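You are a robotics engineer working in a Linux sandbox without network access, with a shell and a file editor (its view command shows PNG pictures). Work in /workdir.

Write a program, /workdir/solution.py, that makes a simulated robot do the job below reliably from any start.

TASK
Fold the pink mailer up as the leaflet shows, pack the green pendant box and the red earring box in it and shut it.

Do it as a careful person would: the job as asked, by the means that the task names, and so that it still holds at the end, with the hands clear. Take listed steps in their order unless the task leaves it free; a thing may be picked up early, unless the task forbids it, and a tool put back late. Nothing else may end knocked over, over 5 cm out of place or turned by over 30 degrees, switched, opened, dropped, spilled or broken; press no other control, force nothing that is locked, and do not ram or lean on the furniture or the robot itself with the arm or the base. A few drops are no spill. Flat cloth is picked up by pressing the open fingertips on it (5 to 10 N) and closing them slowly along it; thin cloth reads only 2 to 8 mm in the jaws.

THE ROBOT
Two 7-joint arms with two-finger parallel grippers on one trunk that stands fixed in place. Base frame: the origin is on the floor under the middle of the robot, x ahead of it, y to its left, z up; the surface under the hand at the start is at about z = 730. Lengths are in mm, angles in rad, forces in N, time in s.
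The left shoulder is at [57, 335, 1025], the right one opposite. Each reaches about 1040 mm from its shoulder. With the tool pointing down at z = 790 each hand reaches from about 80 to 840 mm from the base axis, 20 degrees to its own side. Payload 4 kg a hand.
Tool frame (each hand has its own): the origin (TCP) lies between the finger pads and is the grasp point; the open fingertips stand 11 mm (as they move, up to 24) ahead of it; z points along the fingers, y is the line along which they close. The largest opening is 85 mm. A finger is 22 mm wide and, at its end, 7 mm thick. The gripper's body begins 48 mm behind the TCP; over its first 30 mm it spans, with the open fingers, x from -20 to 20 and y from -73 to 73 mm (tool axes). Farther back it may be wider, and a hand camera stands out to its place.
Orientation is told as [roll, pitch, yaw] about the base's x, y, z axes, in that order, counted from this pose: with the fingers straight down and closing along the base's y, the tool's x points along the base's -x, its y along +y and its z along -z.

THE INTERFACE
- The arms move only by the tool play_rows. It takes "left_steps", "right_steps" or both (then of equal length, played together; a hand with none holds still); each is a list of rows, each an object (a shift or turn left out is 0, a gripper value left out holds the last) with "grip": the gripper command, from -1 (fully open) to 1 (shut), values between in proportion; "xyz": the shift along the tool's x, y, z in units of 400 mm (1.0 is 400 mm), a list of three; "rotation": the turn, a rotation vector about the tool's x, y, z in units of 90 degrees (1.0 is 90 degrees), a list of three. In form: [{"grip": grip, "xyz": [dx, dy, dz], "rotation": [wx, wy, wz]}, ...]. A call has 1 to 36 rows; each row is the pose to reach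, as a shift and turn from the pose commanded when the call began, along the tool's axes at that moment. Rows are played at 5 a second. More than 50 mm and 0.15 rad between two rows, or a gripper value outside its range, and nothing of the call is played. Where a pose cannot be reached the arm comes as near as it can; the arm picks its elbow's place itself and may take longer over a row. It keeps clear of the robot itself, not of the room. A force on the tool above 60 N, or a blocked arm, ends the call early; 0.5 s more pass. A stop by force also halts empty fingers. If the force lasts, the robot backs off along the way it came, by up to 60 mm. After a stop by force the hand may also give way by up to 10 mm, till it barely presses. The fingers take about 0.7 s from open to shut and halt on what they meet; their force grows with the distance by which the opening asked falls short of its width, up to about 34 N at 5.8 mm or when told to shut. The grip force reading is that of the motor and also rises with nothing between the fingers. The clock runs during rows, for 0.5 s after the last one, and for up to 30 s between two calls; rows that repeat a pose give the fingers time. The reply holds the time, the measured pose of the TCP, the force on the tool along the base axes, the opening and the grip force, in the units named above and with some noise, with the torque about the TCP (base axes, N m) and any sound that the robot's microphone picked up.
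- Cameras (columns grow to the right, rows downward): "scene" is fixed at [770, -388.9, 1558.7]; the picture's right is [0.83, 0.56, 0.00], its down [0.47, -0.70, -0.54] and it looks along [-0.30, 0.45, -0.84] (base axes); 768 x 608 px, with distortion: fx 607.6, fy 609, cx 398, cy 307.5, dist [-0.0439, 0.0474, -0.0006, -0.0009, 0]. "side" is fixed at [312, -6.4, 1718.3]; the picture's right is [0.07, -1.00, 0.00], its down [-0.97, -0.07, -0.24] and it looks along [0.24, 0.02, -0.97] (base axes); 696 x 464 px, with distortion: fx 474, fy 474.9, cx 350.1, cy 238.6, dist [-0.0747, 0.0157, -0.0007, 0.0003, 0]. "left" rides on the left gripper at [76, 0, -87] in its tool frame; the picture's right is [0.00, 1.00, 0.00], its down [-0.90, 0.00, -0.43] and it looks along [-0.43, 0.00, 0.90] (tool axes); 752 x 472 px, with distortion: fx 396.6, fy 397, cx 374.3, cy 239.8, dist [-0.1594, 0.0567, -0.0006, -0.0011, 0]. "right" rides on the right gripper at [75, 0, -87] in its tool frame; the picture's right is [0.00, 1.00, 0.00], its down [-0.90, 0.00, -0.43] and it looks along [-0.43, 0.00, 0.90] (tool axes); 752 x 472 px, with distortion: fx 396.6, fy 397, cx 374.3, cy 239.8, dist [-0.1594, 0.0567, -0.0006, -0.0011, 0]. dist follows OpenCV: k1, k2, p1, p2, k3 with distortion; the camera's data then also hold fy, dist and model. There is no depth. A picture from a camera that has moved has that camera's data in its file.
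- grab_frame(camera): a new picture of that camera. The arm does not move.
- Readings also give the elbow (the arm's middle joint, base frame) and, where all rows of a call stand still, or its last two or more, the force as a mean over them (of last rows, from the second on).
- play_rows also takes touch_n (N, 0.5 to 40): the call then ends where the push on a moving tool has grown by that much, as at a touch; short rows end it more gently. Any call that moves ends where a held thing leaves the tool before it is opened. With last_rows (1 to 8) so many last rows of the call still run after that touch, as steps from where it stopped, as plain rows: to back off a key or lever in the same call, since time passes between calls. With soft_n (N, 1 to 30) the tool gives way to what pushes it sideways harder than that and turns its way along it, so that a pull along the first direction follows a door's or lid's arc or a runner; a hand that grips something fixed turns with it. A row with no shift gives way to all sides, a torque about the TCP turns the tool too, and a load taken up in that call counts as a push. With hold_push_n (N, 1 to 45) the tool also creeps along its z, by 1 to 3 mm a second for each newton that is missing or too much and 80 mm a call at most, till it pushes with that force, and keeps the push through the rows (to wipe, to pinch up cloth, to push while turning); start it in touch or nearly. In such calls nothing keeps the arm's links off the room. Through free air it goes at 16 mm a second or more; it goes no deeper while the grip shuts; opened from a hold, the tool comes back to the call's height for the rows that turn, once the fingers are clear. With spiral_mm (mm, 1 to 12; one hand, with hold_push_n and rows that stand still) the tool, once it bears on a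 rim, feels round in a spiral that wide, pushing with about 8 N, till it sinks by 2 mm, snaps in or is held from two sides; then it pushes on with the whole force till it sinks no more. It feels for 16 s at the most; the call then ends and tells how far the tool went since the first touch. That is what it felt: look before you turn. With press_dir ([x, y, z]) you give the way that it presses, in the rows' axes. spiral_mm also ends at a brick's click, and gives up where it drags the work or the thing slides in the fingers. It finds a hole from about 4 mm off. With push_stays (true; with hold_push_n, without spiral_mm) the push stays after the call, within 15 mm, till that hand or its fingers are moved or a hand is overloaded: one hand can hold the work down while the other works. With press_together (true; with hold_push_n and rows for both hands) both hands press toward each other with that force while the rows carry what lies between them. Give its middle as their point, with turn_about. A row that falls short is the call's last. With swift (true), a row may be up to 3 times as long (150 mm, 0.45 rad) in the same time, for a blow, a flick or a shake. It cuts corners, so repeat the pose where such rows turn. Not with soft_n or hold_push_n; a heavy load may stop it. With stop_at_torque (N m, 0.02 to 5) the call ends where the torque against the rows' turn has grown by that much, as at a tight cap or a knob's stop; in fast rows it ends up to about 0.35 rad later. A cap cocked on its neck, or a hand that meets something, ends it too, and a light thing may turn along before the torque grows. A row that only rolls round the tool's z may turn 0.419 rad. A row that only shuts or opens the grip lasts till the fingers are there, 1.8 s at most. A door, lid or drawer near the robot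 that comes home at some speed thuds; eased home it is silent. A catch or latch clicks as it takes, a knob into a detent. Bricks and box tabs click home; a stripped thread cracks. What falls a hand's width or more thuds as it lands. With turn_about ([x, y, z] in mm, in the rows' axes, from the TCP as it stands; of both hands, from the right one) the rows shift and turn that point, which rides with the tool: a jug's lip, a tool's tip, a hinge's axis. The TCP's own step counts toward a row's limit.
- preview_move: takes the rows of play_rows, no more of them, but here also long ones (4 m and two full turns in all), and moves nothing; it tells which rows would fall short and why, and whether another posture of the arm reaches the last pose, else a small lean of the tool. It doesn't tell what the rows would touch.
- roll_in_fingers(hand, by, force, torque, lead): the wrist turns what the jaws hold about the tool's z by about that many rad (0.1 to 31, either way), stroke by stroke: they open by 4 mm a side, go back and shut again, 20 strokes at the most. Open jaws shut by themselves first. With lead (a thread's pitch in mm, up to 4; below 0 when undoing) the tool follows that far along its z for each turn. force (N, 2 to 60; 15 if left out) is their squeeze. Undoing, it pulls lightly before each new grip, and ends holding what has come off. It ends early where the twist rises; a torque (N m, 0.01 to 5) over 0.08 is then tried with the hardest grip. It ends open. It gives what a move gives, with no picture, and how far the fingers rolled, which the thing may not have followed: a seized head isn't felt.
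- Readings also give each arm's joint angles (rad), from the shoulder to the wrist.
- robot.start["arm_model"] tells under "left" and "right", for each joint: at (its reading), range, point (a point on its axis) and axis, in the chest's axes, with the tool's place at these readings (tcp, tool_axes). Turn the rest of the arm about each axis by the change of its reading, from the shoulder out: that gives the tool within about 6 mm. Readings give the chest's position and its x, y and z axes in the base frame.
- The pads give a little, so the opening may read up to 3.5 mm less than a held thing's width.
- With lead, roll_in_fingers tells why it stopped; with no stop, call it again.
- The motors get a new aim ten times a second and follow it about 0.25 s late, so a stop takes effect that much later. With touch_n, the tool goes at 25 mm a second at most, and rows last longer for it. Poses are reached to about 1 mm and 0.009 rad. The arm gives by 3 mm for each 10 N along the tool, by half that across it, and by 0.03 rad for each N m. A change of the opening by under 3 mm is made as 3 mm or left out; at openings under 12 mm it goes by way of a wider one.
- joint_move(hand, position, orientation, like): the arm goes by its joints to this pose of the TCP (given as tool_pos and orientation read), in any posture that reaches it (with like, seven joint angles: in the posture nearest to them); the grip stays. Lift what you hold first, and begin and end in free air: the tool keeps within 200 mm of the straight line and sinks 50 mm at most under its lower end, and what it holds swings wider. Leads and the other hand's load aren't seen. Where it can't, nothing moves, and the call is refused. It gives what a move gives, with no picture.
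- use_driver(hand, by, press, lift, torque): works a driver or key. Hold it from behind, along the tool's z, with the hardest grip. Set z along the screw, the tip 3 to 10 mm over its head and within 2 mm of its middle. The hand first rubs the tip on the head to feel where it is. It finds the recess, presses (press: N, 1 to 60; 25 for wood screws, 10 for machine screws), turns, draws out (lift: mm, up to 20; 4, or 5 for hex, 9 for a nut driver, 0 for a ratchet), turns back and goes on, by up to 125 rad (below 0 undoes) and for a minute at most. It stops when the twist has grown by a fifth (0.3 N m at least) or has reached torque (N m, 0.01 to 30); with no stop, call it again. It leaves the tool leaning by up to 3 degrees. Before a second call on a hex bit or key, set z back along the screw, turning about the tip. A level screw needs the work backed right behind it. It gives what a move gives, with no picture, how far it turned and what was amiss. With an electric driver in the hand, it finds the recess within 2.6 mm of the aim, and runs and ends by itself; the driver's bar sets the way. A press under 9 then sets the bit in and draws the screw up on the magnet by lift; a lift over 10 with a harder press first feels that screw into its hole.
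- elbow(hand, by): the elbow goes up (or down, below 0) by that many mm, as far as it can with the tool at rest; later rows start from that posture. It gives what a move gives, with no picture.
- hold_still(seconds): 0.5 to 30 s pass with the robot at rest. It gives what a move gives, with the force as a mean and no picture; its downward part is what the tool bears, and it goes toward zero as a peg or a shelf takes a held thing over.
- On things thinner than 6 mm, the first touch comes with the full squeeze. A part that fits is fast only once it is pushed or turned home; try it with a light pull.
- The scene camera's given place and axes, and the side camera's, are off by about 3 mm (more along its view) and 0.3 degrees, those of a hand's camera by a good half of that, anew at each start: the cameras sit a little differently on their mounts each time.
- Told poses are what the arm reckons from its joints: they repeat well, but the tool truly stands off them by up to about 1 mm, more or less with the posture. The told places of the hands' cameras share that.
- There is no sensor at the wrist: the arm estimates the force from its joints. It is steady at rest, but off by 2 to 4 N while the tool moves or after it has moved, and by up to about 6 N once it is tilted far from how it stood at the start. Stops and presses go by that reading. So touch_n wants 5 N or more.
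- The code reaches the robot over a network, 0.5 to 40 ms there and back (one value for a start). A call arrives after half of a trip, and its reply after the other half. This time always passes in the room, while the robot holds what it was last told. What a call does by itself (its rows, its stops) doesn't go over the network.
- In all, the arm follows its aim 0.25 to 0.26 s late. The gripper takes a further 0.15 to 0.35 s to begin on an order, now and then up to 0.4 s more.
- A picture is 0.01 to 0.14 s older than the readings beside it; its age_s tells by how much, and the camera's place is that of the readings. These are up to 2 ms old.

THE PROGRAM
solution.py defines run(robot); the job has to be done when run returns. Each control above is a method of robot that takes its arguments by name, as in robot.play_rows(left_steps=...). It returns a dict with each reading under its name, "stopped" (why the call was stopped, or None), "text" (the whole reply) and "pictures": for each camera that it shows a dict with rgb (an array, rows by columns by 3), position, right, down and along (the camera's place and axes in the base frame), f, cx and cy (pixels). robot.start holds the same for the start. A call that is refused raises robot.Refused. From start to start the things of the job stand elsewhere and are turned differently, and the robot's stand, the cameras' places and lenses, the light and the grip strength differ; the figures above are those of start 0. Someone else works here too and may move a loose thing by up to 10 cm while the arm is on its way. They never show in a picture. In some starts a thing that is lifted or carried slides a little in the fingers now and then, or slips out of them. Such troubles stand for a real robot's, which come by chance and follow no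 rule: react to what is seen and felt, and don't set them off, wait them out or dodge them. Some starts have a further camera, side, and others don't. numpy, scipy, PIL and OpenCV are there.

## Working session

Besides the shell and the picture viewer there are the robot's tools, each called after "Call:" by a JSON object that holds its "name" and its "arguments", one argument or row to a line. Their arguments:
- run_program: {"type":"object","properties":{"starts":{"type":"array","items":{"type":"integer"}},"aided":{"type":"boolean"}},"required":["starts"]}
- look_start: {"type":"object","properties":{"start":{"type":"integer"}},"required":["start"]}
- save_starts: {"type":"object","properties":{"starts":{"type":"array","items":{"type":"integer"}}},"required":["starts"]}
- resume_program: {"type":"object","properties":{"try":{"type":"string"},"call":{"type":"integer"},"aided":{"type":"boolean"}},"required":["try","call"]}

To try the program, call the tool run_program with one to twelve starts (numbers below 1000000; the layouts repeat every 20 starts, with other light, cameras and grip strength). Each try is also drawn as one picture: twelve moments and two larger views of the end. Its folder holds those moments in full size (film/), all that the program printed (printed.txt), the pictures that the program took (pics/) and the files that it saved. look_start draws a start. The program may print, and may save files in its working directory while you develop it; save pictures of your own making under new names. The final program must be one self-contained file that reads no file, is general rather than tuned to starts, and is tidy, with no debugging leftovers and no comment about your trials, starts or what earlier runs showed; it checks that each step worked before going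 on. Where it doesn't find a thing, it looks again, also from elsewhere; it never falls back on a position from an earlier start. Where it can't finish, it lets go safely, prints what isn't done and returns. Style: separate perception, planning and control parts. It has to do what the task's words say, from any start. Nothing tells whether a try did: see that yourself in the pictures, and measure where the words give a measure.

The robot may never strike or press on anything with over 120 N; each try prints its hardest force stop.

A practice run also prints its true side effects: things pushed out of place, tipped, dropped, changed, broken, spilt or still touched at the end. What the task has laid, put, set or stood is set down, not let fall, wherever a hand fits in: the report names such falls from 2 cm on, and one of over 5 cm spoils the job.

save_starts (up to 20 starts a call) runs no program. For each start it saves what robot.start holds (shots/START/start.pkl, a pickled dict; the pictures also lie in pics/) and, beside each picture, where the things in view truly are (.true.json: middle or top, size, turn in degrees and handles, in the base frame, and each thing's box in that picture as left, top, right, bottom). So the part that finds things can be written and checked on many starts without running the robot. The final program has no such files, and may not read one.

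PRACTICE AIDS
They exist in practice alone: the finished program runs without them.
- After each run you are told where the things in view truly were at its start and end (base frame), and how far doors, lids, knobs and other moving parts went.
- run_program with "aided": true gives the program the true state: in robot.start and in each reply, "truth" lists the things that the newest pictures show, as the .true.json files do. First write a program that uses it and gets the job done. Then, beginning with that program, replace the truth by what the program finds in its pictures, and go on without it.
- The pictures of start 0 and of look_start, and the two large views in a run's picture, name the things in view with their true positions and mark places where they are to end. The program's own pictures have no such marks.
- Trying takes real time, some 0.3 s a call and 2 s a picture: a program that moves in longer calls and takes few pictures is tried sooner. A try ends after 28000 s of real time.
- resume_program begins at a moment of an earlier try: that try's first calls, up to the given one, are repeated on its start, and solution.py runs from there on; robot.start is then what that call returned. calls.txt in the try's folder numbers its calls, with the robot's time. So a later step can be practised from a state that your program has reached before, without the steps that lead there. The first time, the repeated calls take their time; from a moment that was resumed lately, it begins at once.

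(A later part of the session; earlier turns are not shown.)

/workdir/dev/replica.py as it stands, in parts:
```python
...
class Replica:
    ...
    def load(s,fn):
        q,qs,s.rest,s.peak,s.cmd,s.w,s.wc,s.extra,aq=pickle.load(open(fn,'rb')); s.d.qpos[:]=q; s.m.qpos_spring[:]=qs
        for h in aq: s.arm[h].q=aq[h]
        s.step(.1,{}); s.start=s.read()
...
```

```bash
cd /workdir/dev; cat replica.py geo.py; cat old/d_ctl.py | sed -n 30,110p; ls /workdir /workdir/* | head -120
```

```text
"""My own rough MuJoCo model of the blank and two floating hands (bench frame), with the robot's API, for trying paths."""
import numpy as np, mujoco, pickle, cv2
from scipy.spatial.transform import Rotation as Rot
import model as Md, geo
TB=np.array([[0.,-1,0],[1,0,0],[0,0,1]]); ZT=np.array([0,0,730.])
LEN=dict(front=160,back=160,lid=143,flap=133,ear=60,outer=110,top=102,inner=102,wing=96)
LONG={'front':'front wall','back':'back wall','lid':'lid','flap':'tuck flap','outer':'outer wall','top':'wall top','inner':'inner wall','wing':'lid wing','ear':'ear'}
def f(a): return ' '.join(f'{x:.6f}' for x in np.ravel(a))
def quat(R): return Rot.from_matrix(R).as_quat()[[3,0,1,2]]
def mat(q): return Rot.from_quat(np.array(q)[[1,2,3,0]]).as_matrix()
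class Refused(Exception): pass
class Replica:
    Refused=Refused
    def __init__(s,place,K=1.5e-3/12,mu=.37,boxes=(),rev=-10,start=18,locked={}):
        meshes='';s.K=K
        def geom(n,poly,tag=''):
            nonlocal meshes
            v=[(x,y,z) for x,y in poly for z in(0,2.6)]; meshes+=f'<mesh name="{n}{tag}" vertex="{f(np.array(v)/1e3)}"/>'
            return f'<geom name="{n}{tag}" type="mesh" mesh="{n}{tag}" density="190" contype="1" conaffinity="7"/>'
        def rect(n,x0,x1,y0,y1,tag): return f'<geom name="{n}{tag}" type="box" pos="{f(np.array([(x0+x1)/2,(y0+y1)/2,1.3])/1e3)}" size="{f(np.abs([x1-x0,y1-y0,2.6])/2e3)}" density="190" contype="1" conaffinity="7"/>'
        def body(n):
            par,piv,ax,poly=Md.PANELS[n]; k=n.split()[-1]; sg=-1 if n.startswith('left') else 1
            if par is None:
                g='<freejoint name="floor"/>'+rect(n,-74.5,74.5,-54,54,'')
                for sg in(1,-1):
                    g+=rect(n,sg*79,sg*83,-54,54,f'#{sg}')
                    for a,b in((-54,-39),(-17,17),(39,54)): g+=rect(n,sg*74.5,sg*79,a,b,f'#{sg}{a}')
            else:
                g=f'<joint name="{n}" type="hinge" pos="{f(np.array([*piv,1.3])/1e3)}" axis="{ax[0]} {ax[1]} 0" range="{rev} 179" stiffness="{(30 if n in locked else K*LEN[k]*57.3)}" damping="{(.3 if n in locked else K*LEN[k]*57.3*.03)}" armature="1.5e-4"/>'
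                if k=='inner':
                    poly=[(x if abs(x)<200 else sg*217,y) for x,y in poly]; g+=rect(n,sg*217,sg*219,20,36,'#a')+rect(n,sg*217,sg*219,-20,-36,'#b')
                if k=='outer': poly=[(x if abs(x)>84 else sg*84.4,y) for x,y in poly]
                if k in('front','back'): poly=[(x,y if abs(y)!=54 else np.sign(y)*55.4) for x,y in poly]
                g+=geom(n,poly)
            return f'<body name="{n}">{g}'+''.join(body(c) for c,v in Md.PANELS.items() if v[0]==n)+'</body>'
        B=body('floor'); s.hb=Md.hand_boxes(85); half=(len([b for b in s.hb if b[3] in('pad','fing','knuck','foll','coup','drv')]))//2
        eq=''
        for h in('left','right'):
            gs=['','','']
            for i,(c,R,hh,nm) in enumerate(s.hb):
                gs[(1+i//half) if nm in('pad','fing') else 0]+=f'<geom name="{h[0].upper()}.{nm}#{i}" type="box" size="{f(hh/1e3)}" pos="{f(c/1e3)}" quat="{f(quat(R if np.linalg.det(R)>0 else R*[1,-1,1]))}" mass="0" contype="2" conaffinity="4"/>'
            ine=lambda m,I:f'<inertial pos="0 0 0" mass="{m}" diaginertia="{I} {I} {I}"/>'
            B+=f'<body name="{h}" gravcomp="1">'+ine(1,.01)+''.join(f'<joint name="{h}{i}" type="slide" axis="{f(np.eye(3)[i])}" stiffness="{1800}" damping="110" frictionloss="1"/>' for i in range(3))+f'<joint name="{h}r" type="ball" stiffness="33" damping="1.2"/>'+gs[0]
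            for j,sg in((1,1),(2,-1)): B+=f'<body name="{h}f{j}" gravcomp="1">'+ine(.2,1e-3)+f'<joint name="{h}f{j}" type="slide" axis="0 {sg} 0" range="-0.0425 0" damping="100"/>{gs[j]}</body>'
            B+='</body>'; eq+=f'<joint joint1="{h}f1" joint2="{h}f2" solref="0.004 1" solimp="0.99 0.999 0.001"/>'
        s.boxes=boxes
        for n,sz,p in boxes: B+=f'<body name="{n}" pos="{p[0]/1e3} {p[1]/1e3} {(sz[2]/2+(p[3] if len(p)>3 else 0))/1e3}" euler="0 0 {p[2]}"><freejoint/><geom name="{n}" type="box" size="{f(np.array(sz)/2e3)}" mass=".03" contype="1" conaffinity="7"/></body>'
        xml=f'''<mujoco><option timestep="0.002" integrator="implicitfast" cone="elliptic" impratio="100"><flag multiccd="enable"/></option>
        <default><geom friction="{mu} .005 .0001" solref="0.004 1" solimp="0.97 0.995 0.0005"/><joint solreflimit="0.005 1"/></default><asset>{meshes}</asset>
        <worldbody><geom name="table" type="plane" size="2 2 .1" contype="4" conaffinity="3"/>{B}</worldbody><equality>{eq}</equality></mujoco>'''
        s.m=m=mujoco.MjModel.from_xml_string(xml); s.d=d=mujoco.MjData(m); s.half=half
        m.geom_sameframe[:]=0; m.dof_armature[:3]=.2; m.dof_armature[3:6]=6e-4; mujoco.mj_setConst(m,d)
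            if m.body(b).name.startswith(('left','right')) and ' ' not in m.body(b).name: m.body_bvhadr[b]=-1
        m.opt.disableflags|=mujoco.mjtDisableBit.mjDSBL_MIDPHASE
        d.qpos[:7]=[place[0]/1e3,place[1]/1e3,0,*quat(Md.turn((0,0,1),place[2]))]
        s.names=[n for n in Md.PANELS if n!='floor']; s.qa=np.array([m.joint(n).qposadr[0] for n in s.names]); s.rest=np.zeros(len(s.names)); s.peak=s.rest.copy(); s.lock=np.array([n in locked for n in s.names]); s.lockv=np.array([locked.get(n,0) for n in s.names]); d.qpos[s.qa]=np.radians(s.lockv)
        s.cmd={};s.w={};s.wc={};s.extra={};s.arm={};s.touch={};s.frames=[];s.warn={};s.startno=start
        for h,p in(('left',(-284,559,254)),('right',(200,505,264))):
            s.cmd[h]=(np.array(p,float),np.array([[0.,-1,0],[-1,0,0],[0,0,-1]])); s.w[h]=s.wc[h]=85.; s.extra[h]=np.zeros(3); s.arm[h]=geo.Arm(h,start); s.aim(h,*s.cmd[h]); a=m.joint(h+'0').qposadr[0]; d.qpos[a:a+7]=m.qpos_spring[a:a+7]
        s.step(.3,{}); s.start=s.read()
    def save(s,fn): pickle.dump((s.d.qpos.copy(),s.m.qpos_spring.copy(),s.rest,s.peak,s.cmd,s.w,s.wc,s.extra,{h:a.q for h,a in s.arm.items()}),open(fn,'wb'))
    def load(s,fn):
        q,qs,s.rest,s.peak,s.cmd,s.w,s.wc,s.extra,aq=pickle.load(open(fn,'rb')); s.d.qpos[:]=q; s.m.qpos_spring[:]=qs
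        for h in aq: s.arm[h].q=aq[h]
        s.step(.1,{}); s.start=s.read()
    def aim(s,h,p,R):
        a=s.m.joint(h+'0').qposadr[0]; s.m.qpos_spring[a:a+3]=(p+s.extra[h])/1e3; s.m.qpos_spring[a+3:a+7]=quat(R)
    def pose(s,h):
        a=s.m.joint(h+'0').qposadr[0]; return s.d.qpos[a:a+3]*1e3,mat(s.d.qpos[a+3:a+7])
    def width(s,h): return float(np.clip(85+2e3*s.d.joint(h+'f1').qpos[0],0,85))
    def force(s,h):
        a=s.m.joint(h+'0').qposadr[0]; return (s.d.qpos[a:a+3]-s.m.qpos_spring[a:a+3])*1800
    def step(s,T,goal,push=None):
        m,d=s.m,s.d; n=max(1,int(round(T/.01))); st={h:(*s.cmd[h],Rot.from_matrix(s.cmd[h][1].T@goal[h][1]).as_rotvec()) for h in goal}
        for i in range(1,n+1):
            for h in('left','right'):
                if h in goal: p,R,rv=st[h]; s.cmd[h]=(p+(goal[h][0]-p)*i/n,R@Rot.from_rotvec(rv*i/n).as_matrix())
                if push and h in goal:
                    u=s.cmd[h][1]@push[1]; s.extra[h]=s.extra[h]+u*np.clip((push[0]+s.force(h)@u)*2,-60,60)*.01
                if h in goal or i==1: s.aim(h,*s.cmd[h])
                w=s.width(h); s.wc[h]+=np.clip(s.w[h]-s.wc[h],-1.2,1.2); tgt=s.wc[h]-(6 if s.w[h]==0 and s.wc[h]<1 else 0)
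                for j in'12': d.qfrc_applied[m.joint(h+'f'+j).dofadr[0]]=np.clip((tgt-w)*5.9,-34,34)
                if abs(w-getattr(s,'lw'+h,-9))>.3:
                    setattr(s,'lw'+h,w); g0=m.geom(f'{h[0].upper()}.pad#0').id
                    for k,(c,R,hh,nm) in enumerate(Md.hand_boxes(w)[:2*s.half]):
                        g=m.geom(f'{h[0].upper()}.{nm}#{k}').id
                        if nm in('pad','fing'): m.geom_pos[g][2]=c[2]/1e3
                        else: m.geom_pos[g]=c/1e3; m.geom_quat[g]=quat(R if np.linalg.det(R)>0 else R*[1,-1,1]); m.geom_size[g]=hh/1e3; m.geom_rbound[g]=np.linalg.norm(hh)/1e3
            th=np.degrees(d.qpos[s.qa]); up=np.maximum(.623*th-4.2-s.rest,0); dn=np.maximum(s.rest-th-np.maximum(9,.33*(s.peak-th)),0)
            s.rest=s.rest+(up-dn)*.01; s.peak=np.maximum(s.peak,s.rest); m.qpos_spring[s.qa]=np.radians(np.where(s.lock,s.lockv,th-np.clip(th-s.rest,-12,12)))
            mujoco.mj_step(m,d,5)
            if i%5==0:
                acc={}; F=np.zeros(6)
                for k in range(d.ncon):
                    c=d.contact[k]; a,b=sorted(m.geom(g).name.split('#')[0] for g in c.geom)
                    if b=='table' and a[1]!='.': continue
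                    mujoco.mj_contactForce(m,d,k,F); acc[a+'>'+b]=acc.get(a+'>'+b,0)+F[0]
                for k,v in acc.items():
                    if v>.15: s.touch[k]=max(s.touch.get(k,0),v)
    def angles(s): return dict(zip(s.names,np.degrees(s.d.qpos[s.qa])))
    def snap(s):
        p=s.d.qpos[:3]*1e3; R=mat(s.d.qpos[3:7]); Rz=Md.turn((0,0,1),Rot.from_matrix(R).as_euler('ZYX',degrees=True)[0])
        return s.angles(),[(R.T@(s.pose(h)[0]-p),R.T@s.pose(h)[1],s.width(h)) for h in('left','right')]
    def read(s,stopped=None):
        r={'t':s.d.time,'stopped':stopped,'text':'','pictures':{}}
        for h in('left','right'):
            p,R=s.pose(h); r[h+'_tool_pos']=TB.T@(p+ZT); r[h+'_orientation']=Rot.from_matrix(TB.T@R@geo.R0).as_euler('xyz'); r[h+'_width']=s.width(h); r[h+'_ft_force']=TB.T@s.force(h)
        R=mat(s.d.qpos[3:7]); T=[dict(name='pink mailer',centre=TB.T@(s.d.qpos[:3]*1e3+ZT),yaw=Rot.from_matrix(R).as_euler('ZYX',degrees=True)[0]-90,tilt=round(np.degrees(np.arccos(min(1,R[2,2])))))]
        for n,a in s.angles().items(): w=n.split(); T.append(dict(name='pink mailer '+' '.join(w[:-1]+[LONG[w[-1]]]),now=a))
        for n,sz,p in s.boxes: b=s.d.body(n); R=b.xmat.reshape(3,3); T.append(dict(name=n,centre=TB.T@(b.xpos*1e3+ZT),yaw=np.degrees(np.arctan2(R[1,0],R[0,0]))-90,size=sz,tilt=round(np.degrees(np.arccos(min(1,R[2,2]))))))
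        r['truth']=T; return r
    def note(s,k,v,low=True):
        if k not in s.warn or (v<s.warn[k])==low: s.warn[k]=round(float(v),2)
    def check(s,moved):
        for h in moved:
            p,R=s.cmd[h]; a=s.arm[h]; e,mg=a.ik(TB.T@(p+ZT),TB.T@R)
            if e>1: s.note(h[0]+' ik',e,False)
            if mg.min()<.06: s.note(f'{h[0]} j{mg.argmin()+1}',mg.min())
            dist=np.linalg.norm(a.P[5]-a.P[1])
            if dist>712: s.note(h[0]+' stretch',dist,False)
        W=[geo.world_pts((*s.cmd[h],s.width(h)))[0][::5] for h in('left','right')]
        if np.linalg.norm(s.cmd['left'][0]-s.cmd['right'][0])<330:
            g=geo.cKDTree(W[0]).query(W[1],distance_upper_bound=40)[0].min()
            if g<40: s.note('hands',g)
        for h,P in zip('lr',W):
            g=np.hypot(np.maximum(P[:,1]-130,0),np.maximum(np.abs(P[:,2]-158)-8,0)).min()
            if g<25: s.note(h+' plate',g)
    def play_rows(s,left_steps=None,right_steps=None,hold_push_n=None,press_dir=(0,0,1),push_stays=False,touch_n=None,**kw):
        S={h:v for h,v in(('left',left_steps),('right',right_steps)) if v}; c0={}
        for h in S:
            if np.abs(s.extra[h]).max()>0: s.cmd[h]=(s.cmd[h][0]+s.extra[h],s.cmd[h][1]); s.extra[h]=np.zeros(3)
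            c0[h]=s.cmd[h]
        F0={h:s.force(h) for h in S}
        for i in range(len(list(S.values())[0])):
            goal={}
            for h,v in S.items():
                p,R=c0[h]; goal[h]=(p+R@np.array(v[i]['xyz'])*400,R@Rot.from_rotvec(np.array(v[i]['rotation'])*np.pi/2).as_matrix()); s.w[h]=(1-v[i]['grip'])*42.5
                dp=np.linalg.norm(goal[h][0]-s.cmd[h][0]); da=Rot.from_matrix(goal[h][1].T@s.cmd[h][1]).magnitude()
                if dp>50*(3 if kw.get('swift') else 1) or da>(.45 if kw.get('swift') else .15): raise Refused(f'row {dp} {da}')
            if touch_n:
                h=list(S)[0]; n=int(np.ceil(dp/.5))+1; a,Ra=s.cmd[h]
                for k in range(1,n+1):
                    s.step(.02,{h:(a+(goal[h][0]-a)*k/n,goal[h][1])})
                    if np.linalg.norm(s.force(h)-F0[h])>touch_n: s.step(.5,{}); s.cmd[h]=(s.pose(h)[0].copy(),s.cmd[h][1]); s.step(.2,{}); return s.read('touch')
            else: s.step(.2,goal,(hold_push_n,np.array(press_dir)) if hold_push_n else None)
            s.check(S)
            if max(np.linalg.norm(s.force(h)) for h in S)>60: return s.read('force')
        s.step(.5,{}); return s.read()
    def hold_still(s,seconds): s.step(seconds,{}); return s.read()
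    def grab_frame(s,camera): r=s.read(); r['pictures']={camera:{}}; return r
    def report(s):
        t=' '.join(f'{k}:{v:.1f}' for k,v in s.touch.items())+(f'  !!{s.warn}' if s.warn else ''); s.touch={}; s.warn={}; return t
def film(frames,fn,view=(90,0),cols=5,size=300,scale=.75,centre=(0,40,110)):
    ims=[]
    for name,(ang,hands) in frames:
        im=geo.render(ang,hands,views=(view,),size=size,scale=scale,centre=np.array(centre)); cv2.putText(im,str(name),(4,14),0,.5,(0,0,200),1); ims.append(im)
    while len(ims)%cols: ims.append(ims[0]*0+255)
    cv2.imwrite(fn,np.vstack([np.hstack(ims[i:i+cols]) for i in range(0,len(ims),cols)]))
import numpy as np,cv2,pickle
from model import *
from scipy.spatial import cKDTree
from functools import lru_cache
R0=np.diag([-1.,1.,-1.])
@lru_cache(None)
def hand_pts(w):
    P=[];N=[]
    for c,R,h,name in hand_boxes(w):
        st=2.5 if name in('pad','fing') else (8 if name in('body','vis') else 4)
        g=[np.linspace(-a,a,max(2,int(2*a/st)+1)) for a in h]
        G=np.stack(np.meshgrid(*g,indexing='ij'),-1).reshape(-1,3); G=G[(np.abs(np.abs(G)-h)<1e-6).any(1)]
        P.append(G@R.T+c); N+= [name]*len(G)
    return np.vstack(P),np.array(N)
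def poly_sd(poly,q):
    poly=np.array(poly,float); a=poly; b=np.roll(poly,-1,0); e=b-a
    d=q[:,None]-a; t=np.clip((d*e).sum(-1)/(e*e).sum(-1),0,1); dist=np.linalg.norm(d-t[...,None]*e,axis=-1).min(1)
    cr=((a[:,1]>q[:,None,1])!=(b[:,1]>q[:,None,1]))&(q[:,None,0]<a[:,0]+(q[:,None,1]-a[:,1])*e[:,0]/np.where(e[:,1]==0,1e-9,e[:,1]))
    return np.where(cr.sum(1)%2==1,-dist,dist)
def world_pts(pose):
    p,R,w=pose; P,N=hand_pts(int(round(w))); return P@R.T+p,N
def clear(pose,ang,lim=8):
    P,N=world_pts(pose); out={}
    i=P[:,2].argmin()
    if P[i,2]<lim: out['table']=(round(P[i,2],1),N[i])
    for n,(R,t) in frames(ang).items():
        q=(P-t)@R; m=np.abs(q[:,2]-MID)<lim+2
        if not m.any(): continue
        s=poly_sd(PANELS[n][3],q[m,:2]); dz=np.abs(q[m,2]-MID)-MID
        d=np.hypot(np.maximum(s,0),np.maximum(dz,0)); pen=(s<0)&(dz<.8)
        for part in set(N[m][d<lim]):
            k=N[m]==part; v=d[k].min()
            if (pen&k).any():
                zz=q[N==part,2]-MID; v=min(v,-min(zz.max(),-zz.min(),-s[pen&k].min())) 
            key=n if part in('pad',) else n+'*'
            if key not in out or v<out[key][0]: out[key]=(round(v,1),part)
    return {k:f'{v[0]}' +('' if v[1]=='pad' else '/'+v[1]) for k,v in out.items()}
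def hand_gap(a,b):
    A,Na=world_pts(a);B,Nb=world_pts(b); d,j=cKDTree(A).query(B); i=d.argmin(); return f'{d[i]:.0f}({Na[j[i]]}-{Nb[i]})'
def render(ang,hands,views=((0,0),(90,0),(0,90),(35,30)),size=380,scale=.8,centre=(0,20,100)):
    faces=[]
    for n,(R,t) in frames(ang).items():
        poly=np.array([(x,y,MID) for x,y in PANELS[n][3]])@R.T+t; faces.append((poly,(170,160,240)))
    for k,(p,R,w) in enumerate(hands):
        for c,Rb,h,name in hand_boxes(w):
            for ax in range(3):
                for s in(-1,1):
                    o=[i for i in range(3) if i!=ax]; q=np.zeros((4,3)); q[:,ax]=s; q[:,o[0]]=[-1,1,1,-1]; q[:,o[1]]=[-1,-1,1,1]
                    faces.append((((q*h)@Rb.T+c)@R.T+p,(60,200,250) if name=='cam' else ((200,140,90),(90,170,90))[k%2]))
    ims=[]
    for az,el in views:
        Rv=turn(X_,el)@turn(Z_,-az); im=np.full((size,size,3),255,np.uint8); zb=np.full((size,size),1e9); yy,xx=np.mgrid[:size,:size]
        for poly,col in faces:
            q=(poly-centre)@Rv.T*scale; uv=np.c_[q[:,0]+size/2,size/2-q[:,2]]; nrm=np.cross(q[1]-q[0],q[2]-q[0]); nrm/=np.linalg.norm(nrm)+1e-9
            m=np.zeros((size,size),np.uint8); pts=np.round(uv).astype(np.int32); cv2.fillPoly(m,[pts],1); cv2.polylines(m,[pts],True,2); i=m>0
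            dep=np.clip(q[0,1]-(nrm[0]*(xx[i]-uv[0,0])-nrm[2]*(yy[i]-uv[0,1]))/(nrm[1] if abs(nrm[1])>1e-3 else 1e-3),q[:,1].min(),q[:,1].max())-(m[i]==2)*.7
            ok=dep<zb[i]; ii=(yy[i][ok],xx[i][ok]); zb[ii]=dep[ok]
            im[ii]=np.where((m[ii]==2)[:,None],np.array(col)*.45,np.array(col)*(.65+.35*abs(nrm[1])))
        if el==0: v=int(size/2+centre[2]*scale); cv2.line(im,(0,v),(size,v),(0,0,0),1)
        ims.append(im)
    return np.hstack(ims)
class Arm:
    def __init__(s,h,start=0):
        st=pickle.load(open(f'/workdir/shots/{start}/start.pkl','rb')); m=st['arm_model'][h]
        s.at=np.array(m['at']); s.rng=np.array(m['range']); s.pt=np.array(m['point'])+V(0,0,1024.8); s.ax=np.array([unit(a) for a in m['axis']])
        s.tcp=np.array(m['tcp'])+V(0,0,1024.8); s.R=np.array(m['tool_axes']).T; s.q=s.at.copy(); s.h=h
    def fk(s,q):
        R=np.eye(3);t=np.zeros(3);A=[];P=[]
        for i in range(7):
            a=R@s.ax[i];p=R@s.pt[i]+t;A.append(a);P.append(p)
            Q=Rot.from_rotvec(a*(q[i]-s.at[i])).as_matrix(); R=Q@R; t=Q@(t-p)+p
        return R@s.tcp+t,R@s.R,np.array(A),np.array(P)
    def ik(s,p,R,it=25):
        q=s.q.copy(); mid=s.rng.mean(1); half=(s.rng[:,1]-s.rng[:,0])/2
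        for k in range(it):
            c,Rc,A,P=s.fk(q); e=np.r_[(p-c)/300,Rot.from_matrix(R@Rc.T).as_rotvec()]
            if k>2 and np.linalg.norm(e)<1e-3: break
            J=np.vstack([np.cross(A,c-P).T/300,A.T]); u=(q-mid)/half
            Wt=np.ones(7)
            for _ in range(3):
                Ji=(J*Wt).T@np.linalg.inv((J*Wt)@J.T+1e-4*np.eye(6)); dq=Ji@e
                if k<3: dq+=(np.eye(7)-Ji@J)@(-.25*np.sign(u)*np.maximum(np.abs(u)-.85,0)/.15*Wt)*.3
                bad=(np.abs((q+dq-mid)/half)>1)&(Wt>0)
                if not bad.any(): break
                Wt[bad]=1e-4
            q=np.clip(q+dq*min(1,.3/(np.abs(dq).max()+1e-9)),s.rng[:,0],s.rng[:,1])
        c,Rc,A,P=s.fk(q); s.q=q; s.P=P
        return np.linalg.norm(p-c)+300*Rot.from_matrix(R@Rc.T).magnitude(),(half-np.abs(q-mid))
        aim, real = self.aim[hand], self.measured(hand)
        tip = real.tcp + real.axes[:, 2] * tip_reach(aim.opening)
        self.aim[hand] = real.but(tip=tip, opening=aim.opening, squeeze=aim.squeeze)

    def rows(self, hand, poses):
        tcp, axes = self.aim[hand].tcp, self.aim[hand].axes
        return [{"xyz": (axes.T @ (pose.tcp - tcp) / 400).tolist(),
                 "rotation": (Rotation.from_matrix(axes.T @ pose.axes).as_rotvec() / (np.pi / 2)).tolist(),
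                 "grip": 1.0 if pose.squeeze else float(np.clip(1 - 2 * pose.opening / FULL_OPENING, -1, 1))}
                for pose in poses]

    def play(self, poses, carrying=False, **options):
        """Plays equally long lists of poses, one for each moving hand; tells why it ended early, or None.
        Card that shifts in the fingers ends nothing, unless a thing is being carried."""
        first, count = 0, len(next(iter(poses.values())))
        while first < count:
            batch = {hand: some[first:first + ROWS_PER_CALL] for hand, some in poses.items()}
            steps = {hand + "_steps": self.rows(hand, some) for hand, some in batch.items()}
            self.reading = self.robot.play_rows(**steps, **options)
            ended = self.reading["stopped"] or ("out of reach" if "out of reach" in self.reading["text"] else None)
            self.aim.update({hand: some[-1] for hand, some in batch.items()})
            bearing = {hand: [self.aim[hand]] for hand in self.unloaded if hand not in batch}
            for hand in SIGN if self.reading["stopped"] else batch if ended or "hold_push_n" in options else ():
                self.resync(hand)
            if not ended:
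                first += ROWS_PER_CALL
            elif "left the tool" in ended and not carrying:
                row = re.search(r"row (\d+)", ended)
                rest = {hand: some[first + (int(row[1]) - 1 if row else 0):] for hand, some in poses.items()}
                if bearing:
                    self.move_both(bearing, pace=10)
                return self.move_both(rest, **options)
            else:
                return ended
        return None

    def move_both(self, ways, pace=45.0, turning=8.0, **options):
        """Takes each hand through its list of poses, in step, by at most pace mm and turning degrees a row."""
        last = {hand: self.aim[hand] for hand in ways}
        poses = {hand: [] for hand in ways}
        for index in range(max(len(way) for way in ways.values())):
            goal = {hand: way[min(index, len(way) - 1)] for hand, way in ways.items()}
            count = max(rows_between(last[hand], goal[hand], pace, turning) for hand in ways)
            for hand in ways:
                poses[hand] += [last[hand].toward(goal[hand], (row + 1) / count) for row in range(count)]
            last = goal
        return self.play(poses, **options)

    def move(self, hand, *way, **options):
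        return self.move_both({hand: way}, **options)

    def press(self, hand, force):
        """From just over a surface, bears on it with that force and with next to none along it."""
        self.unloaded[hand] = self.aim[hand]
        wanted = self.force(hand) + vec(0, 0, force)
        inward = SHOULDER[hand] - self.aim[hand].tip[:2]
        shift = vec(*inward / np.linalg.norm(inward) * 0.12 * force, -2 - 0.42 * force)
        for _ in range(4):
            self.move(hand, *[self.aim[hand].shifted(*shift)] * 2, pace=8)
            shift = (self.force(hand) - wanted) * ARM_GIVE
            if np.linalg.norm(shift) < 2:
                break

    def ease(self, hand, height=0.0):
        """Ends a press and lifts the hand."""
        free = self.unloaded.pop(hand)
        self.move(hand, free, free.shifted(z=height), pace=14)

    def push_along(self, hand, poses, direction, force):
        """Follows poses while pushing that way with a steady force, then backs off."""
        self.play({hand: poses}, hold_push_n=force, press_dir=(self.aim[hand].axes.T @ direction).tolist())
        self.move(hand, self.aim[hand].shifted(*-direction * (ARM_GIVE * force + 12)), pace=10)
        self.resync(hand)

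    def wait(self, seconds):
        self.reading = self.robot.hold_still(seconds=seconds)


def rows_between(start, end, pace, turning):
    angle = np.hypot(abs(end.twist - start.twist), np.linalg.norm(end.lean - start.lean))
    shift = np.linalg.norm(end.tip - start.tip) / pace
/workdir/solution.py

/workdir:
__pycache__
dev
pics
runs
shots
solution.py
start0
view

/workdir/__pycache__:
solution.cpython-313.pyc

/workdir/dev:
a_head.py
b_pose.py
c1.py
c_plan.py
cam.py
d_ctl.py
dev_job.py
dev_truth.py
e1.py
e2.py
e3.py
e4.py
e5.py
e6.py
e_steps.py
fitc.py
geo.py
layouts.pkl
lib0.py
mk.sh
mkd.sh
model.py
old
p_eyes.py
p_see.py
replica.py
s1.py
s2.py
s3.py
sim.py
t1.py
t10.py
t2.py
t3.py
t4.py
t5.py
t6.py
t7.py
t8.py
t9.py
v1.py

/workdir/pics:

/workdir/runs:
002_start18
003_start18
004_start18
005_start18
006_start18
007_start18
008_start18
009_start18
010_start18
011_start18
012_start18
013_start18
014_start18
015_start18
016_start18
017_start18
018_start18
019_start18
020_start18
021_start18
022_start18
023_start18
024_start18
025_start18
026_start18
027_start18
028_start18
029_start18
030_start18
031_start18
032_start18
033_start18
034_start18
035_start18
036_start18
037_start18
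038_start18
039_start18
040_start18
041_start18
042_start18
043_start0
043_start1
043_start2
043_start3
044_start18
045_start18
046_start18

/workdir/shots:
0
1
10
11
12
13
14
15
```

```bash
cd /workdir/runs; for r in 020 021 044 045 046; do echo "## $r"; cut -c1-170 ${r}_start18/printed.txt | head -48; done; ls 046_start18 046_start18/pics | head -40
```

```text
## 020
held #6 t10 L[26,-138,41|-0,1,-1] R[38,32,4|1,0,40]  |-125 426 6 
ajar #10 t18 L[26,-138,-0|2,2,2] R[38,33,4|0,1,39] front=11 |-126 427 5 
lifted #11 t22 L[27,-114,31|3,-6,3] R[38,33,4|0,1,39] front=41 |-126 427 5 
up #13 t27 L[26,-44,46|3,-2,1] R[38,33,4|0,1,39] front=116 |-126 427 5 
done #15 t31 L[27,-110,86|0,1,-0] R[38,32,32|-1,-1,2] front=63 |-125 427 5 
pinched #18 t38 L[-28,-59,36|1,2,5] R[264,50,170|-1,-0,-0] front=78 |-125 429 5 
slid #19 t40 L[-29,-61,37|0,1,8] R[260,100,170|-1,-1,-0] front=78 |-127 401 0 
held #25 t46 L[-29,-61,36|2,-0,7] R[50,190,5|2,-2,19] front=78 |-127 401 0 
over #27 t57 L[-30,117,132|-1,6,13] R[50,191,4|2,1,19] back=113 front=8 |-128 477 0 tilt113 
eased #28 t59 L[-31,20,132|0,1,2] R[50,191,4|2,1,19] back=63 front=48 |-129 432 0 tilt63 
off #30 t63 L[-30,21,131|1,1,1] R[200,189,55|-3,-1,0] back=62 front=48 |-128 433 0 tilt63 
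down #31 t66 L[-29,-42,35|-1,2,8] R[200,190,55|-2,-1,1] back=54 front=110 |-127 400 0 
let go #33 t70 L[-29,-88,94|3,2,0] R[200,190,55|-2,-1,2] back=53 front=54 |-128 402 0 
looked #34 t70 L[-28,-90,94|3,2,0] R[201,188,55|-2,-1,2] back=53 front=54 |-128 402 0 
held #38 t79 L[46,-131,30|-0,1,-1] R[143,-2,7|-0,-1,47] back=53 front=54 |-128 402 0 
front over #40 t90 L[45,-26,31|2,-5,7] R[142,-3,7|1,-2,46] back=53 front=144 LFE=-16 RFE=-16 |-128 402 0 
front done #41 t92 L[45,-80,91|2,1,-2] R[142,-3,7|1,-2,46] back=53 front=84 LFE=-4 RFE=-4 |-128 402 0 
behind #42 t96 L[45,227,150|1,1,-1] R[142,-3,7|1,-2,46] back=53 front=84 LFE=-4? RFE=-4 |-128 402 0 
in #43 t101 L[46,76,83|1,3,-2] R[142,-2,7|1,-2,46] back=83 front=84 LFE=-4? RFE=-4 |-128 402 0 
back over #45 t111 L[45,28,33|1,7,2] R[142,-2,7|1,-2,46] back=141 front=84 LBE=-9 LFE=-4? RBE=-9 RFE=-4 |-128 401 1 
  #47 play_rows: stopped in row 4 (right hand): the held thing left the tool; the commanded pose is now the measured  
done #48 t117 L[46,101,55|2,2,-1] R[143,0,35|0,-0,0] back=80 front=84 LFE=-4? RFE=-4 |-127 401 0 
end #49 t117 L[45,102,55|2,2,-1] R[142,1,35|0,-0,0] back=80 front=84 LFE=-4? RFE=-4 |-127 401 0 
## 021
held #6 t134 L[-46,-9,5|2,1,28] R[143,-79,26|1,-1,2] back=80 front=84 LFE=-4 RFE=-4 |-127 401 0
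over #9 t145 L[-46,-9,5|1,1,28] R[58,-30,14|0,2,2] front=77 RFE=149 |-127 401 0
ear #10 t147 L[-46,-9,5|1,1,28] R[147,-30,26|1,-2,3] RFE=86 |-127 401 0
over #13 t158 L[-46,-9,5|1,1,28] R[58,30,14|2,-1,3] back=75 RBE=144 |-127 401 0
ear #14 t160 L[-46,-9,5|1,1,29] R[147,29,26|-1,-0,2] RBE=83 |-127 401 0
held #21 t176 L[-142,-79,27|1,3,-2] R[46,-8,5|3,-2,30]  |-128 401 0
over #24 t186 L[-58,-32,15|2,1,-1] R[46,-8,5|3,-2,30] front=78 LFE=148 |-128 401 0
ear #25 t188 L[-146,-31,27|1,0,-2] R[46,-8,5|3,-2,30] front=77 LFE=86 |-128 401 0
over #28 t200 L[-57,30,14|1,3,-1] R[46,-7,5|3,-2,30] LBE=146 |-128 401 0
ear #29 t203 L[-147,29,26|2,3,-1] R[46,-7,5|3,-2,30] back=74 LBE=86 |-128 401 0
held #36 t215 L[-236,-1,41|2,1,0] R[46,-8,4|1,-1,40]  |-128 401 0
ajar #40 t222 L[-237,-0,0|2,1,1] R[46,-8,4|1,-1,41] LI=6 |-128 401 0
lifted #41 t226 L[-210,0,33|-3,0,2] R[46,-8,4|1,-1,40] LI=34 LT=13 |-127 401 0
push #42 t229 L[-132,0,74|-1,1,0] R[46,-8,4|1,-1,41] LI=83 LO=30 LT=12 |-127 401 0
set #43 t231 L[-242,0,105|2,2,1] R[46,-8,4|1,-1,40] LI=39 |-127 401 0
roll #45 t239 L[-73,-3,64|-2,3,5] R[46,-8,4|1,-1,41] LI=70 LO=78 LT=8 |-127 401 0
roll #46 t240 L[-63,-4,53|1,2,0] R[46,-8,4|1,-1,41] LBE=88 LFE=88 LI=85 LO=85 LT=11 |-127 401 0
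roll #47 t241 L[-63,-4,43|-0,2,-1] R[46,-8,4|1,-1,40] LBE=89 LFE=89 LI=102 LO=89 |-127 401 0
roll #48 t242 L[-66,-4,37|4,1,-1] R[46,-8,4|1,-1,40] LI=119 LO=88 LT=10 |-127 401 0
  #49 play_rows: stopped in row 1 (left hand): the held thing left the tool; the commanded pose is now the measured o 
roll #50 t245 L[-70,-3,31|4,-0,2] R[46,-8,5|2,-2,3] LBE=90 LFE=90 LI=127 LO=90 LT=18 |-129 401 0
roll #51 t246 L[-74,-3,30|3,0,7] R[46,-8,5|0,-1,2] back=75 LI=125 LT=28 |-130 401 0
squeezed #52 t248 L[-80,-3,30|2,2,7] R[46,-8,5|-0,-0,3] LI=124 LT=38 |-133 401 0
19.5
## 044
start #3 t371 L[-91,-2,8|1,2,-2] R[-54,-3,9|-2,1,2] back=82 front=86 LBE=90 LFE=90 LI=104 LO=90 LT=76 RBE=80 RFE=84 |-124 400 0 w0,0
  #6 play_rows:  ['heard: click, click']
home #6 t377 L[-74,-4,66|0,-2,32] R[121,-4,120|-0,-0,-0] front=88 LI=94 LT=86 RW=-1 |-124 400 0 w0,0
held #12 t391 L[-36,-8,5|4,1,44] R[237,0,39|-1,0,1] back=88 |-124 398 0 w0,0
ajar #16 t399 L[-36,-8,5|3,1,44] R[237,0,0|-1,-0,1] RI=5 |-124 398 0 w0,0
lifted #17 t403 L[-36,-8,5|3,1,43] R[210,0,33|4,0,4] front=87 RI=32 RT=14 |-125 398 0 w0,0
arc #19 t412 L[-36,-8,5|2,1,44] R[89,1,104|1,-2,0] RBE=87 RI=53 RO=68 RT=12 |-125 399 0 w0,0
raised #20 t415 L[-36,-8,5|2,1,44] R[215,1,140|-2,-0,0] RBE=84 RFE=86 RI=28 |-125 399 0 w0,0
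ready #21 t419 L[-36,-8,5|2,1,44] R[139,-4,51|-1,0,1] RO=34 RT=1 |-125 399 0 w0,50
clamped #23 t427 L[-36,-8,5|2,1,44] R[96,-4,68|2,-2,-1] RBE=88 RFE=88 RI=6 RO=79 RT=-4 |-125 399 0 w0,3
creased #25 t436 L[-37,-7,5|1,1,43] R[143,-3,24|14,-1,12] RBE=84 RI=4 RO=17 RT=96 |-125 399 0 w0,3
free #27 t442 L[-37,-7,5|0,1,45] R[175,-4,125|-1,-0,1] RBE=85 RFE=86 RI=16 RO=53 RT=51 |-125 399 0 w0,45
steady #31 t446 L[-78,0,67|2,-3,25] R[176,-3,125|-1,0,0] front=88 LI=91 LT=90 RO=38 |-125 399 0 w0,45
roll #33 t451 L[-78,1,67|1,-3,26] R[72,-3,72|3,-1,1] RBE=89 RFE=89 RI=21 RO=89 |-125 399 0 w0,45
roll #34 t454 L[-78,1,67|2,-3,25] R[66,-3,33|1,1,2] RI=41 |-125 399 0 w0,37
roll #35 t455 L[-78,1,67|2,-3,25] R[69,-4,10|2,-1,4] RI=59 RO=90 |-125 399 0 w0,32
squeezed #36 t456 L[-77,1,67|2,-4,24] R[80,-4,10|1,0,5] LI=89 LT=91 RI=107 |-125 399 0 w0,9
  #37 play_rows:  ['heard: click, click']
dragged #37 t459 L[-77,1,67|2,-2,23] R[80,-3,10|9,-7,40] RI=98 |-125 400 0 w0,9
over #39 t463 L[-77,1,67|2,-3,24] R[75,-4,74|-1,0,1] back=89 RI=96 |-125 400 0 w0,0
home #40 t465 L[-77,2,67|2,-3,24] R[73,-4,66|3,-4,23] RI=86 |-125 400 0 w0,0
side done #43 t468 L[-79,0,99|2,2,-0] R[74,-4,99|0,0,1]  |-125 399 0 w0,0
end #44 t468 L[-79,0,99|2,2,-0] R[74,-4,99|0,0,1] RT=93 |-125 399 0 w0,0
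## 045
start #2 t468 L[-79,0,100|2,2,-0] R[74,-3,99|0,1,1] LFE=90 LI=89 LO=90 LT=90 RBE=90 RFE=90 RI=86 RO=90 RT=93 |-125 399 0 w0,0
green pendant box 121.0 702.0 -23.0
gripped #7 t475 L[-215,-25,150|2,3,-0] R[246,304,8|-1,-1,2] back=89 front=89 |-125 399 0 w0,49
over #9 t481 L[-215,-25,150|2,3,-1] R[-16,-3,87|0,0,-0]  |-125 399 0 w0,49
  #11 play_rows: stopped in row 1 (right hand): the force on the tool changed by as much as was asked; the commanded  
down #11 t484 L[-215,-25,150|2,3,-1] R[-33,4,16|-1,-1,1]  |-125 400 0 w0,49
out #12 t486 L[-215,-25,150|2,3,-1] R[-13,-5,99|-2,-1,1]  |-125 400 0 w0,55
[-158.  400.    1.] 0 [400.0, 158.0, 743.0]
red earring box 76.0 562.0 8.0
gripped #18 t492 L[-215,-26,150|1,2,-1] R[202,160,7|-1,0,-0]  |-125 400 0 w0,45
over #20 t497 L[-215,-26,150|1,4,-0] R[16,-4,87|0,-0,0]  |-125 400 0 w0,45
  #22 play_rows: stopped in row 1 (right hand): the force on the tool changed by as much as was asked; the commanded  
down #22 t500 L[-215,-26,150|1,4,-0] R[35,1,15|-1,0,-0]  |-125 400 0 w0,45
out #23 t502 L[-215,-26,150|1,4,-0] R[15,-6,97|0,1,-1]  |-125 400 0 w0,51
[-90. 404.  -1.] 0 [404.0, 90.0, 744.0]
end #26 t504 L[-215,-26,150|1,4,0] R[225,-13,110|-1,-0,-1]  |-125 400 0 w0,51
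## 046
start #2 t504 L[-215,-26,149|1,3,0] R[225,-13,110|0,-0,-1] LBE=90 LFE=90 LI=89 LO=90 LT=90 RBE=90 RFE=90 RI=86 RO=90 RT=93 |-125 400 0 w0,51
clamped #5 t518 L[-200,0,250|0,2,-1] R[54,57,116|-0,-2,1] back=89 front=89 |-125 401 0 w0,3
over #8 t529 L[0,23,154|2,-0,3] R[54,58,116|-1,-1,1] flap=127 |-125 401 0 tilt1 w0,3
eased #9 t532 L[0,29,203|1,3,-1] R[54,58,116|-1,-2,2] flap=74 |-125 402 0 w0,3
at wing #10 t535 L[-103,78,110|2,2,-1] R[54,58,116|-0,-2,2]  |-125 402 0 w0,3
over #12 t545 L[-40,37,110|2,0,-4] R[54,58,116|0,0,2] LW=156 |-126 403 0 w0,3
eased #13 t546 L[-98,26,110|2,2,-1] R[54,57,116|-0,-2,1] LW=91 |-126 402 0 w0,3
unclamped #15 t550 L[-137,25,110|2,4,-2] R[128,59,184|-1,-1,4]  |-125 402 0 w0,50
held #20 t562 L[-32,-6,24|0,-1,40] R[163,94,130|-1,0,1]  |-125 402 0 w0,0
over #23 t573 L[-32,-6,24|0,-1,39] R[39,43,109|-1,-2,3] lid=-5 RW=158 |-125 402 0 w0,0
eased #24 t576 L[-32,-6,24|0,-1,39] R[96,26,109|-2,-2,1] RW=92 |-125 402 0 w0,0
wings #25 t576 L[-32,-6,24|0,-1,40] R[136,26,109|-0,-0,2] lid=-1 |-125 402 0 w0,0
free #27 t580 L[-151,-56,90|1,1,-1] R[136,26,110|-0,1,2]  |-125 402 0 w0,0
panels #29 t580 L[-151,-58,90|1,1,-1] R[136,24,110|-0,1,2]  |-125 402 0 w0,0
top #30 t589 L[-150,-58,90|2,1,-1] R[7,50,192|-2,0,2]  |-125 402 0 w0,49
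62 #31 t592 L[-150,-58,90|2,1,-1] R[7,-3,148|-1,3,3] back=91 flap=94 lid=19 |-126 399 0 w0,48
backstop #32 t597 L[-0,65,36|2,4,-2] R[7,-3,148|-1,3,1]  |-126 399 0 w0,48
(52, 90) #33 t598 L[-0,65,36|2,4,-2] R[7,-13,129|-1,2,3] flap=100 lid=31 |-126 399 0 w0,48
(46, 106) #34 t600 L[-0,65,36|1,5,-2] R[7,-12,113|-2,-1,5] flap=113 lid=38 |-126 399 0 w0,49
(40, 120) #35 t601 L[-0,65,36|1,5,-2] R[6,-8,101|-1,-2,7] flap=124 lid=44 |-126 400 0 w0,49
(33, 124) #36 t602 L[-0,65,36|1,5,-2] R[6,-9,93|1,-2,8] flap=127 lid=50 |-126 400 0 w0,49
(26, 122) #37 t603 L[-0,65,36|1,4,-2] R[7,-13,84|-2,-0,4] lid=59 |-126 400 0 w0,49
(20, 116) #38 t604 L[-0,65,36|1,4,-2] R[7,-18,76|-0,1,3] lid=66 |-125 397 -1 w0,49
(19, 22, 58) #39 t605 L[-0,65,36|1,4,-2] R[7,-29,78|1,3,5] flap=111 lid=63 |-125 393 -1 w0,59
(12, 12, 66) #40 t606 L[-0,65,36|1,4,-2] R[7,-37,76|0,1,4] flap=104 lid=67 |-126 383 1 w0,66
(5, 4, 66) #41 t606 L[-0,65,36|0,3,-2] R[7,-39,71|0,0,5] flap=97 lid=82 |-126 383 1 w0,66
(-3, 0, 66) #42 t607 L[-0,65,36|0,3,-2] R[7,-40,67|1,-2,6] flap=88 lid=92 |-127 383 1 w0,67
shut #45 t616 L[-100,90,136|2,3,-2] R[7,-40,123|-1,2,-0]  |-127 383 1 w0,66
end #47 t616 L[-96,110,136|2,3,-2] R[9,-21,123|-1,3,-0]  |-127 383 1 w0,66
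046_start18:
calls.txt
film
film.png
pics
printed.txt
solution.py

046_start18/pics:
329_scene.json
329_scene.png
330_scene.json
330_scene.png
331_side.json
331_side.png
359_scene.json
359_scene.png
360_side.json
360_side.png
378_scene.json
378_scene.png
379_side.json
379_side.png
```

```bash
cd /workdir/dev; python3 - <<'E'
import pickle
L=pickle.load(open('layouts.pkl','rb'))
for n,t in L[18].items():
    if not n.startswith('pink mailer '): print(n,{k:v for k,v in t.items() if k not in('name','box')})
print([n for n in L[18] if n.startswith('pink mailer ')][:20]); print(L[18]['pink mailer lid'])
print(sorted({n for i in range(20) for n in L[i] if not n.startswith('pink mailer ')}))
E
cat c1.py | head -30; grep -n "hand_boxes" -A22 model.py | head -40
```

```text
pink mailer {'centre': [426.0, 125.0, 731.0], 'size': [166.0, 108.0, 3.0], 'yaw': -84.0, 'tilt': 0, 'foot_top_z': [730.0, 733.0]}
green pendant box {'centre': [702.0, -121.0, 740.0], 'size': [50.0, 72.0, 20.0], 'yaw': -113.0, 'tilt': 0, 'foot_top_z': [730.0, 750.0]}
red earring box {'centre': [562.0, -76.0, 741.0], 'size': [46.0, 46.0, 22.0], 'yaw': -82.0, 'tilt': 0, 'foot_top_z': [730.0, 752.0]}
folded teal t-shirt {'centre': [515.0, -252.0, 760.0], 'size': [163.0, 178.0, 20.0], 'yaw': -89.0, 'tilt': 0, 'foot_top_z': [750.0, 770.0]}
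['pink mailer inside', 'pink mailer left back ear', 'pink mailer back wall', 'pink mailer left lid wing', 'pink mailer left outer wall', 'pink mailer left wall top', 'pink mailer lid', 'pink mailer left inner wall', 'pink mailer left front ear', 'pink mailer right back ear', 'pink mailer tuck flap', 'pink mailer front wall']
{'name': 'pink mailer lid', 'centre': [596.0, 143.0, 731.0], 'moves': 'turns', 'axis': [0.1, -0.99, 0.0], 'pivot': [544.0, 137.0, 731.0], 'now': -0.0, 'shut_open': [90.0, 0.0], 'box': [215, 193, 385, 306]}
['blue t-shirt', 'folded teal t-shirt', 'green pendant box', 'mailer leaflet', 'pink flannel', 'pink mailer', 'purple t-shirt', 'red earring box', 'shirt tray', 'yellow duster']
import pickle,numpy as np,cv2
from cam import project
import model as Md
L=pickle.load(open('layouts.pkl','rb'))
def pts(t,loc):
    a=np.radians(t['yaw']+90); R=np.array([[np.cos(a),-np.sin(a)],[np.sin(a),np.cos(a)]]); q=np.array(loc)[:,:2]@R.T
    return np.c_[t['centre'][0]+q[:,1],t['centre'][1]-q[:,0],730+np.array(loc)[:,2]]
def grid(xs,ys,z): return [(x,y,z) for x in xs for y in ys]
r=np.arange
for i in range(20):
    st=pickle.load(open(f'../shots/{i}/start.pkl','rb')); T=L[i]; out=f'{i:2d}'
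    S={'card':pts(T['pink mailer'],grid(r(-60,61,10),r(-100,270,10),2.6)+grid(r(-200,200,10),r(-40,41,20),2.6)),'table':pts(T['pink mailer'],grid([-170,-150,150],r(70,110,10),0)+grid([-170,-150,150,170],r(-100,-70,10),0)),
       'red':pts(T['red earring box'],grid(r(-16,17,4),[-16,-12,12,16],22)),'green':pts(T['green pendant box'],grid(r(-18,19,4),[-28,-20,-12,12,20,28],20))}
    if 'folded teal t-shirt' in T: S['teal']=pts(T['folded teal t-shirt'],grid(r(-70,71,10),r(20,71,10),30))
    for n,P in S.items():
        C=[]
        for h in('left','right'):
            p=st['pictures'][h]; uv=np.round(project(p,P)).astype(int); ok=(uv[:,0]>=0)&(uv[:,0]<752)&(uv[:,1]>=0)&(uv[:,1]<290)
            C+=list(cv2.GaussianBlur(p['rgb'],(0,0),1)[uv[ok,1],uv[ok,0]])
        if len(C)<5: out+=f' | {n} -'; continue
        C=np.array(C,float); s=C.sum(1)+30; m=(C[:,0]+C[:,2]-2*C[:,1])/s; w=(C[:,0]-C[:,2])/s
        out+=f' | {n} '+','.join('%d'%v for v in np.median(C,0))+' m%.2f..%.2f w%.2f'%(*np.percentile(m,[5,95]),np.median(w))
    print(out)
37:def hand_boxes(w):
38-    """list of (centre, R, half) in the tool frame"""
39-    t=tip_reach(w); out=[]; I=np.eye(3)
40-    def box(x0,x1,y0,y1,z0,z1,name): out.append((V((x0+x1)/2,(y0+y1)/2,(z0+z1)/2),I,np.abs(V(x1-x0,y1-y0,z1-z0))/2,name))
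41-    def link(a,b,r,hx,name):
42-        a=V(0,*a);b=V(0,*b);d=unit(b-a); out.append(((a+b)/2,np.column_stack([X_,np.cross(d,X_),d]),V(hx,r,np.linalg.norm(b-a)/2+r*.8),name))
43-    for s in(1,-1):
44-        h=w/2
45-        box(-11,11,s*h,s*(h+6.8),t-37.5,t,'pad'); box(-7.5,7.5,s*(h+6.5),s*(h+13),t-45,t-6,'fing')
46-        A=(s*(h+7),t-46); Bq=(s*(h+24),t-51.5); C=(s*(56+9*np.sqrt(w/85)),-67-25*w/85)
47-        link(A,(s*12.7,-83),6.5,19.5,'knuck'); link(A,Bq,6,13,'foll'); link(Bq,C,6,13.5,'coup'); link(C,(s*31,-90),6,9,'drv')
48-    box(-15,15,-20,20,-75,-49,'palm'); box(-16,16,-41,41,-100,-72,'palm')
49-    for a in(0,30,60):
50-        out.append((V(0,0,-215),turn(Z_,a),V(32,32,118),'body'))
51-    box(-58,-30,-18,18,-125,-82,'block')
52-    out.append((V(82,0,-100),turn(Y_,-25.5),V(15,16,15),'cam')); out.append((V(55,0,-115),turn(Y_,-25.5),V(22,6,5),'cam'))
53-    box(36,78,-45,45,-182,-132,'vis')
54-    return out
```

View /workdir/start0/pics/000_scene.png

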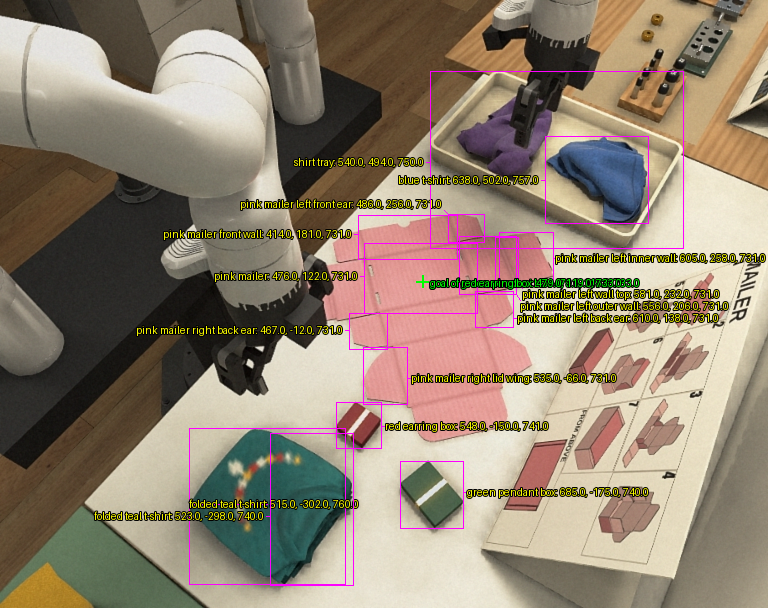

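```bash
cd /workdir/dev; python3 - <<'E'
import pickle
L=pickle.load(open('layouts.pkl','rb'))
for i in range(20):
    T=L[i]; s=T.get('folded teal t-shirt')
    print(i,'shirt',s and s['centre'][:2],[(n[:7],T[n]['centre'],T[n].get('size'),T[n].get('yaw'),T[n].get('tilt'),T[n].get('foot_top_z')) for n in('mailer leaflet','shirt tray') if n in T])
E
ls ../view | head -30
```

```text
0 shirt [523.0, -298.0] [('shirt t', [540.0, 494.0, 750.0], [266.0, 400.0, 40.0], -90.0, 0, [730.0, 770.0])]
1 shirt [473.0, -298.0] []
2 shirt [573.0, -348.0] []
3 shirt [415.0, -302.0] []
4 shirt None []
5 shirt [423.0, -198.0] [('shirt t', [440.0, 594.0, 750.0], [266.0, 400.0, 40.0], -90.0, 0, [730.0, 770.0])]
6 shirt [423.0, -348.0] [('mailer ', [767.0, -15.0, 863.0], [420.0, 193.0, 265.0], -88.0, 0, [730.0, 995.0])]
7 shirt [523.0, -248.0] []
8 shirt None []
9 shirt [573.0, -248.0] [('shirt t', [590.0, 544.0, 750.0], [266.0, 400.0, 40.0], -90.0, 0, [730.0, 770.0])]
10 shirt [573.0, -348.0] []
11 shirt [423.0, -298.0] [('mailer ', [765.0, 49.0, 863.0], [420.0, 193.0, 265.0], -89.0, 0, [730.0, 995.0])]
12 shirt [473.0, -148.0] []
13 shirt [473.0, -298.0] []
14 shirt [473.0, -248.0] []
15 shirt [473.0, -248.0] []
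16 shirt None []
17 shirt [473.0, -298.0] []
18 shirt [515.0, -252.0] []
19 shirt None []
a.png
all_scene_a.png
all_scene_b.png
b.png
f.png
leaf.png
z.png
```

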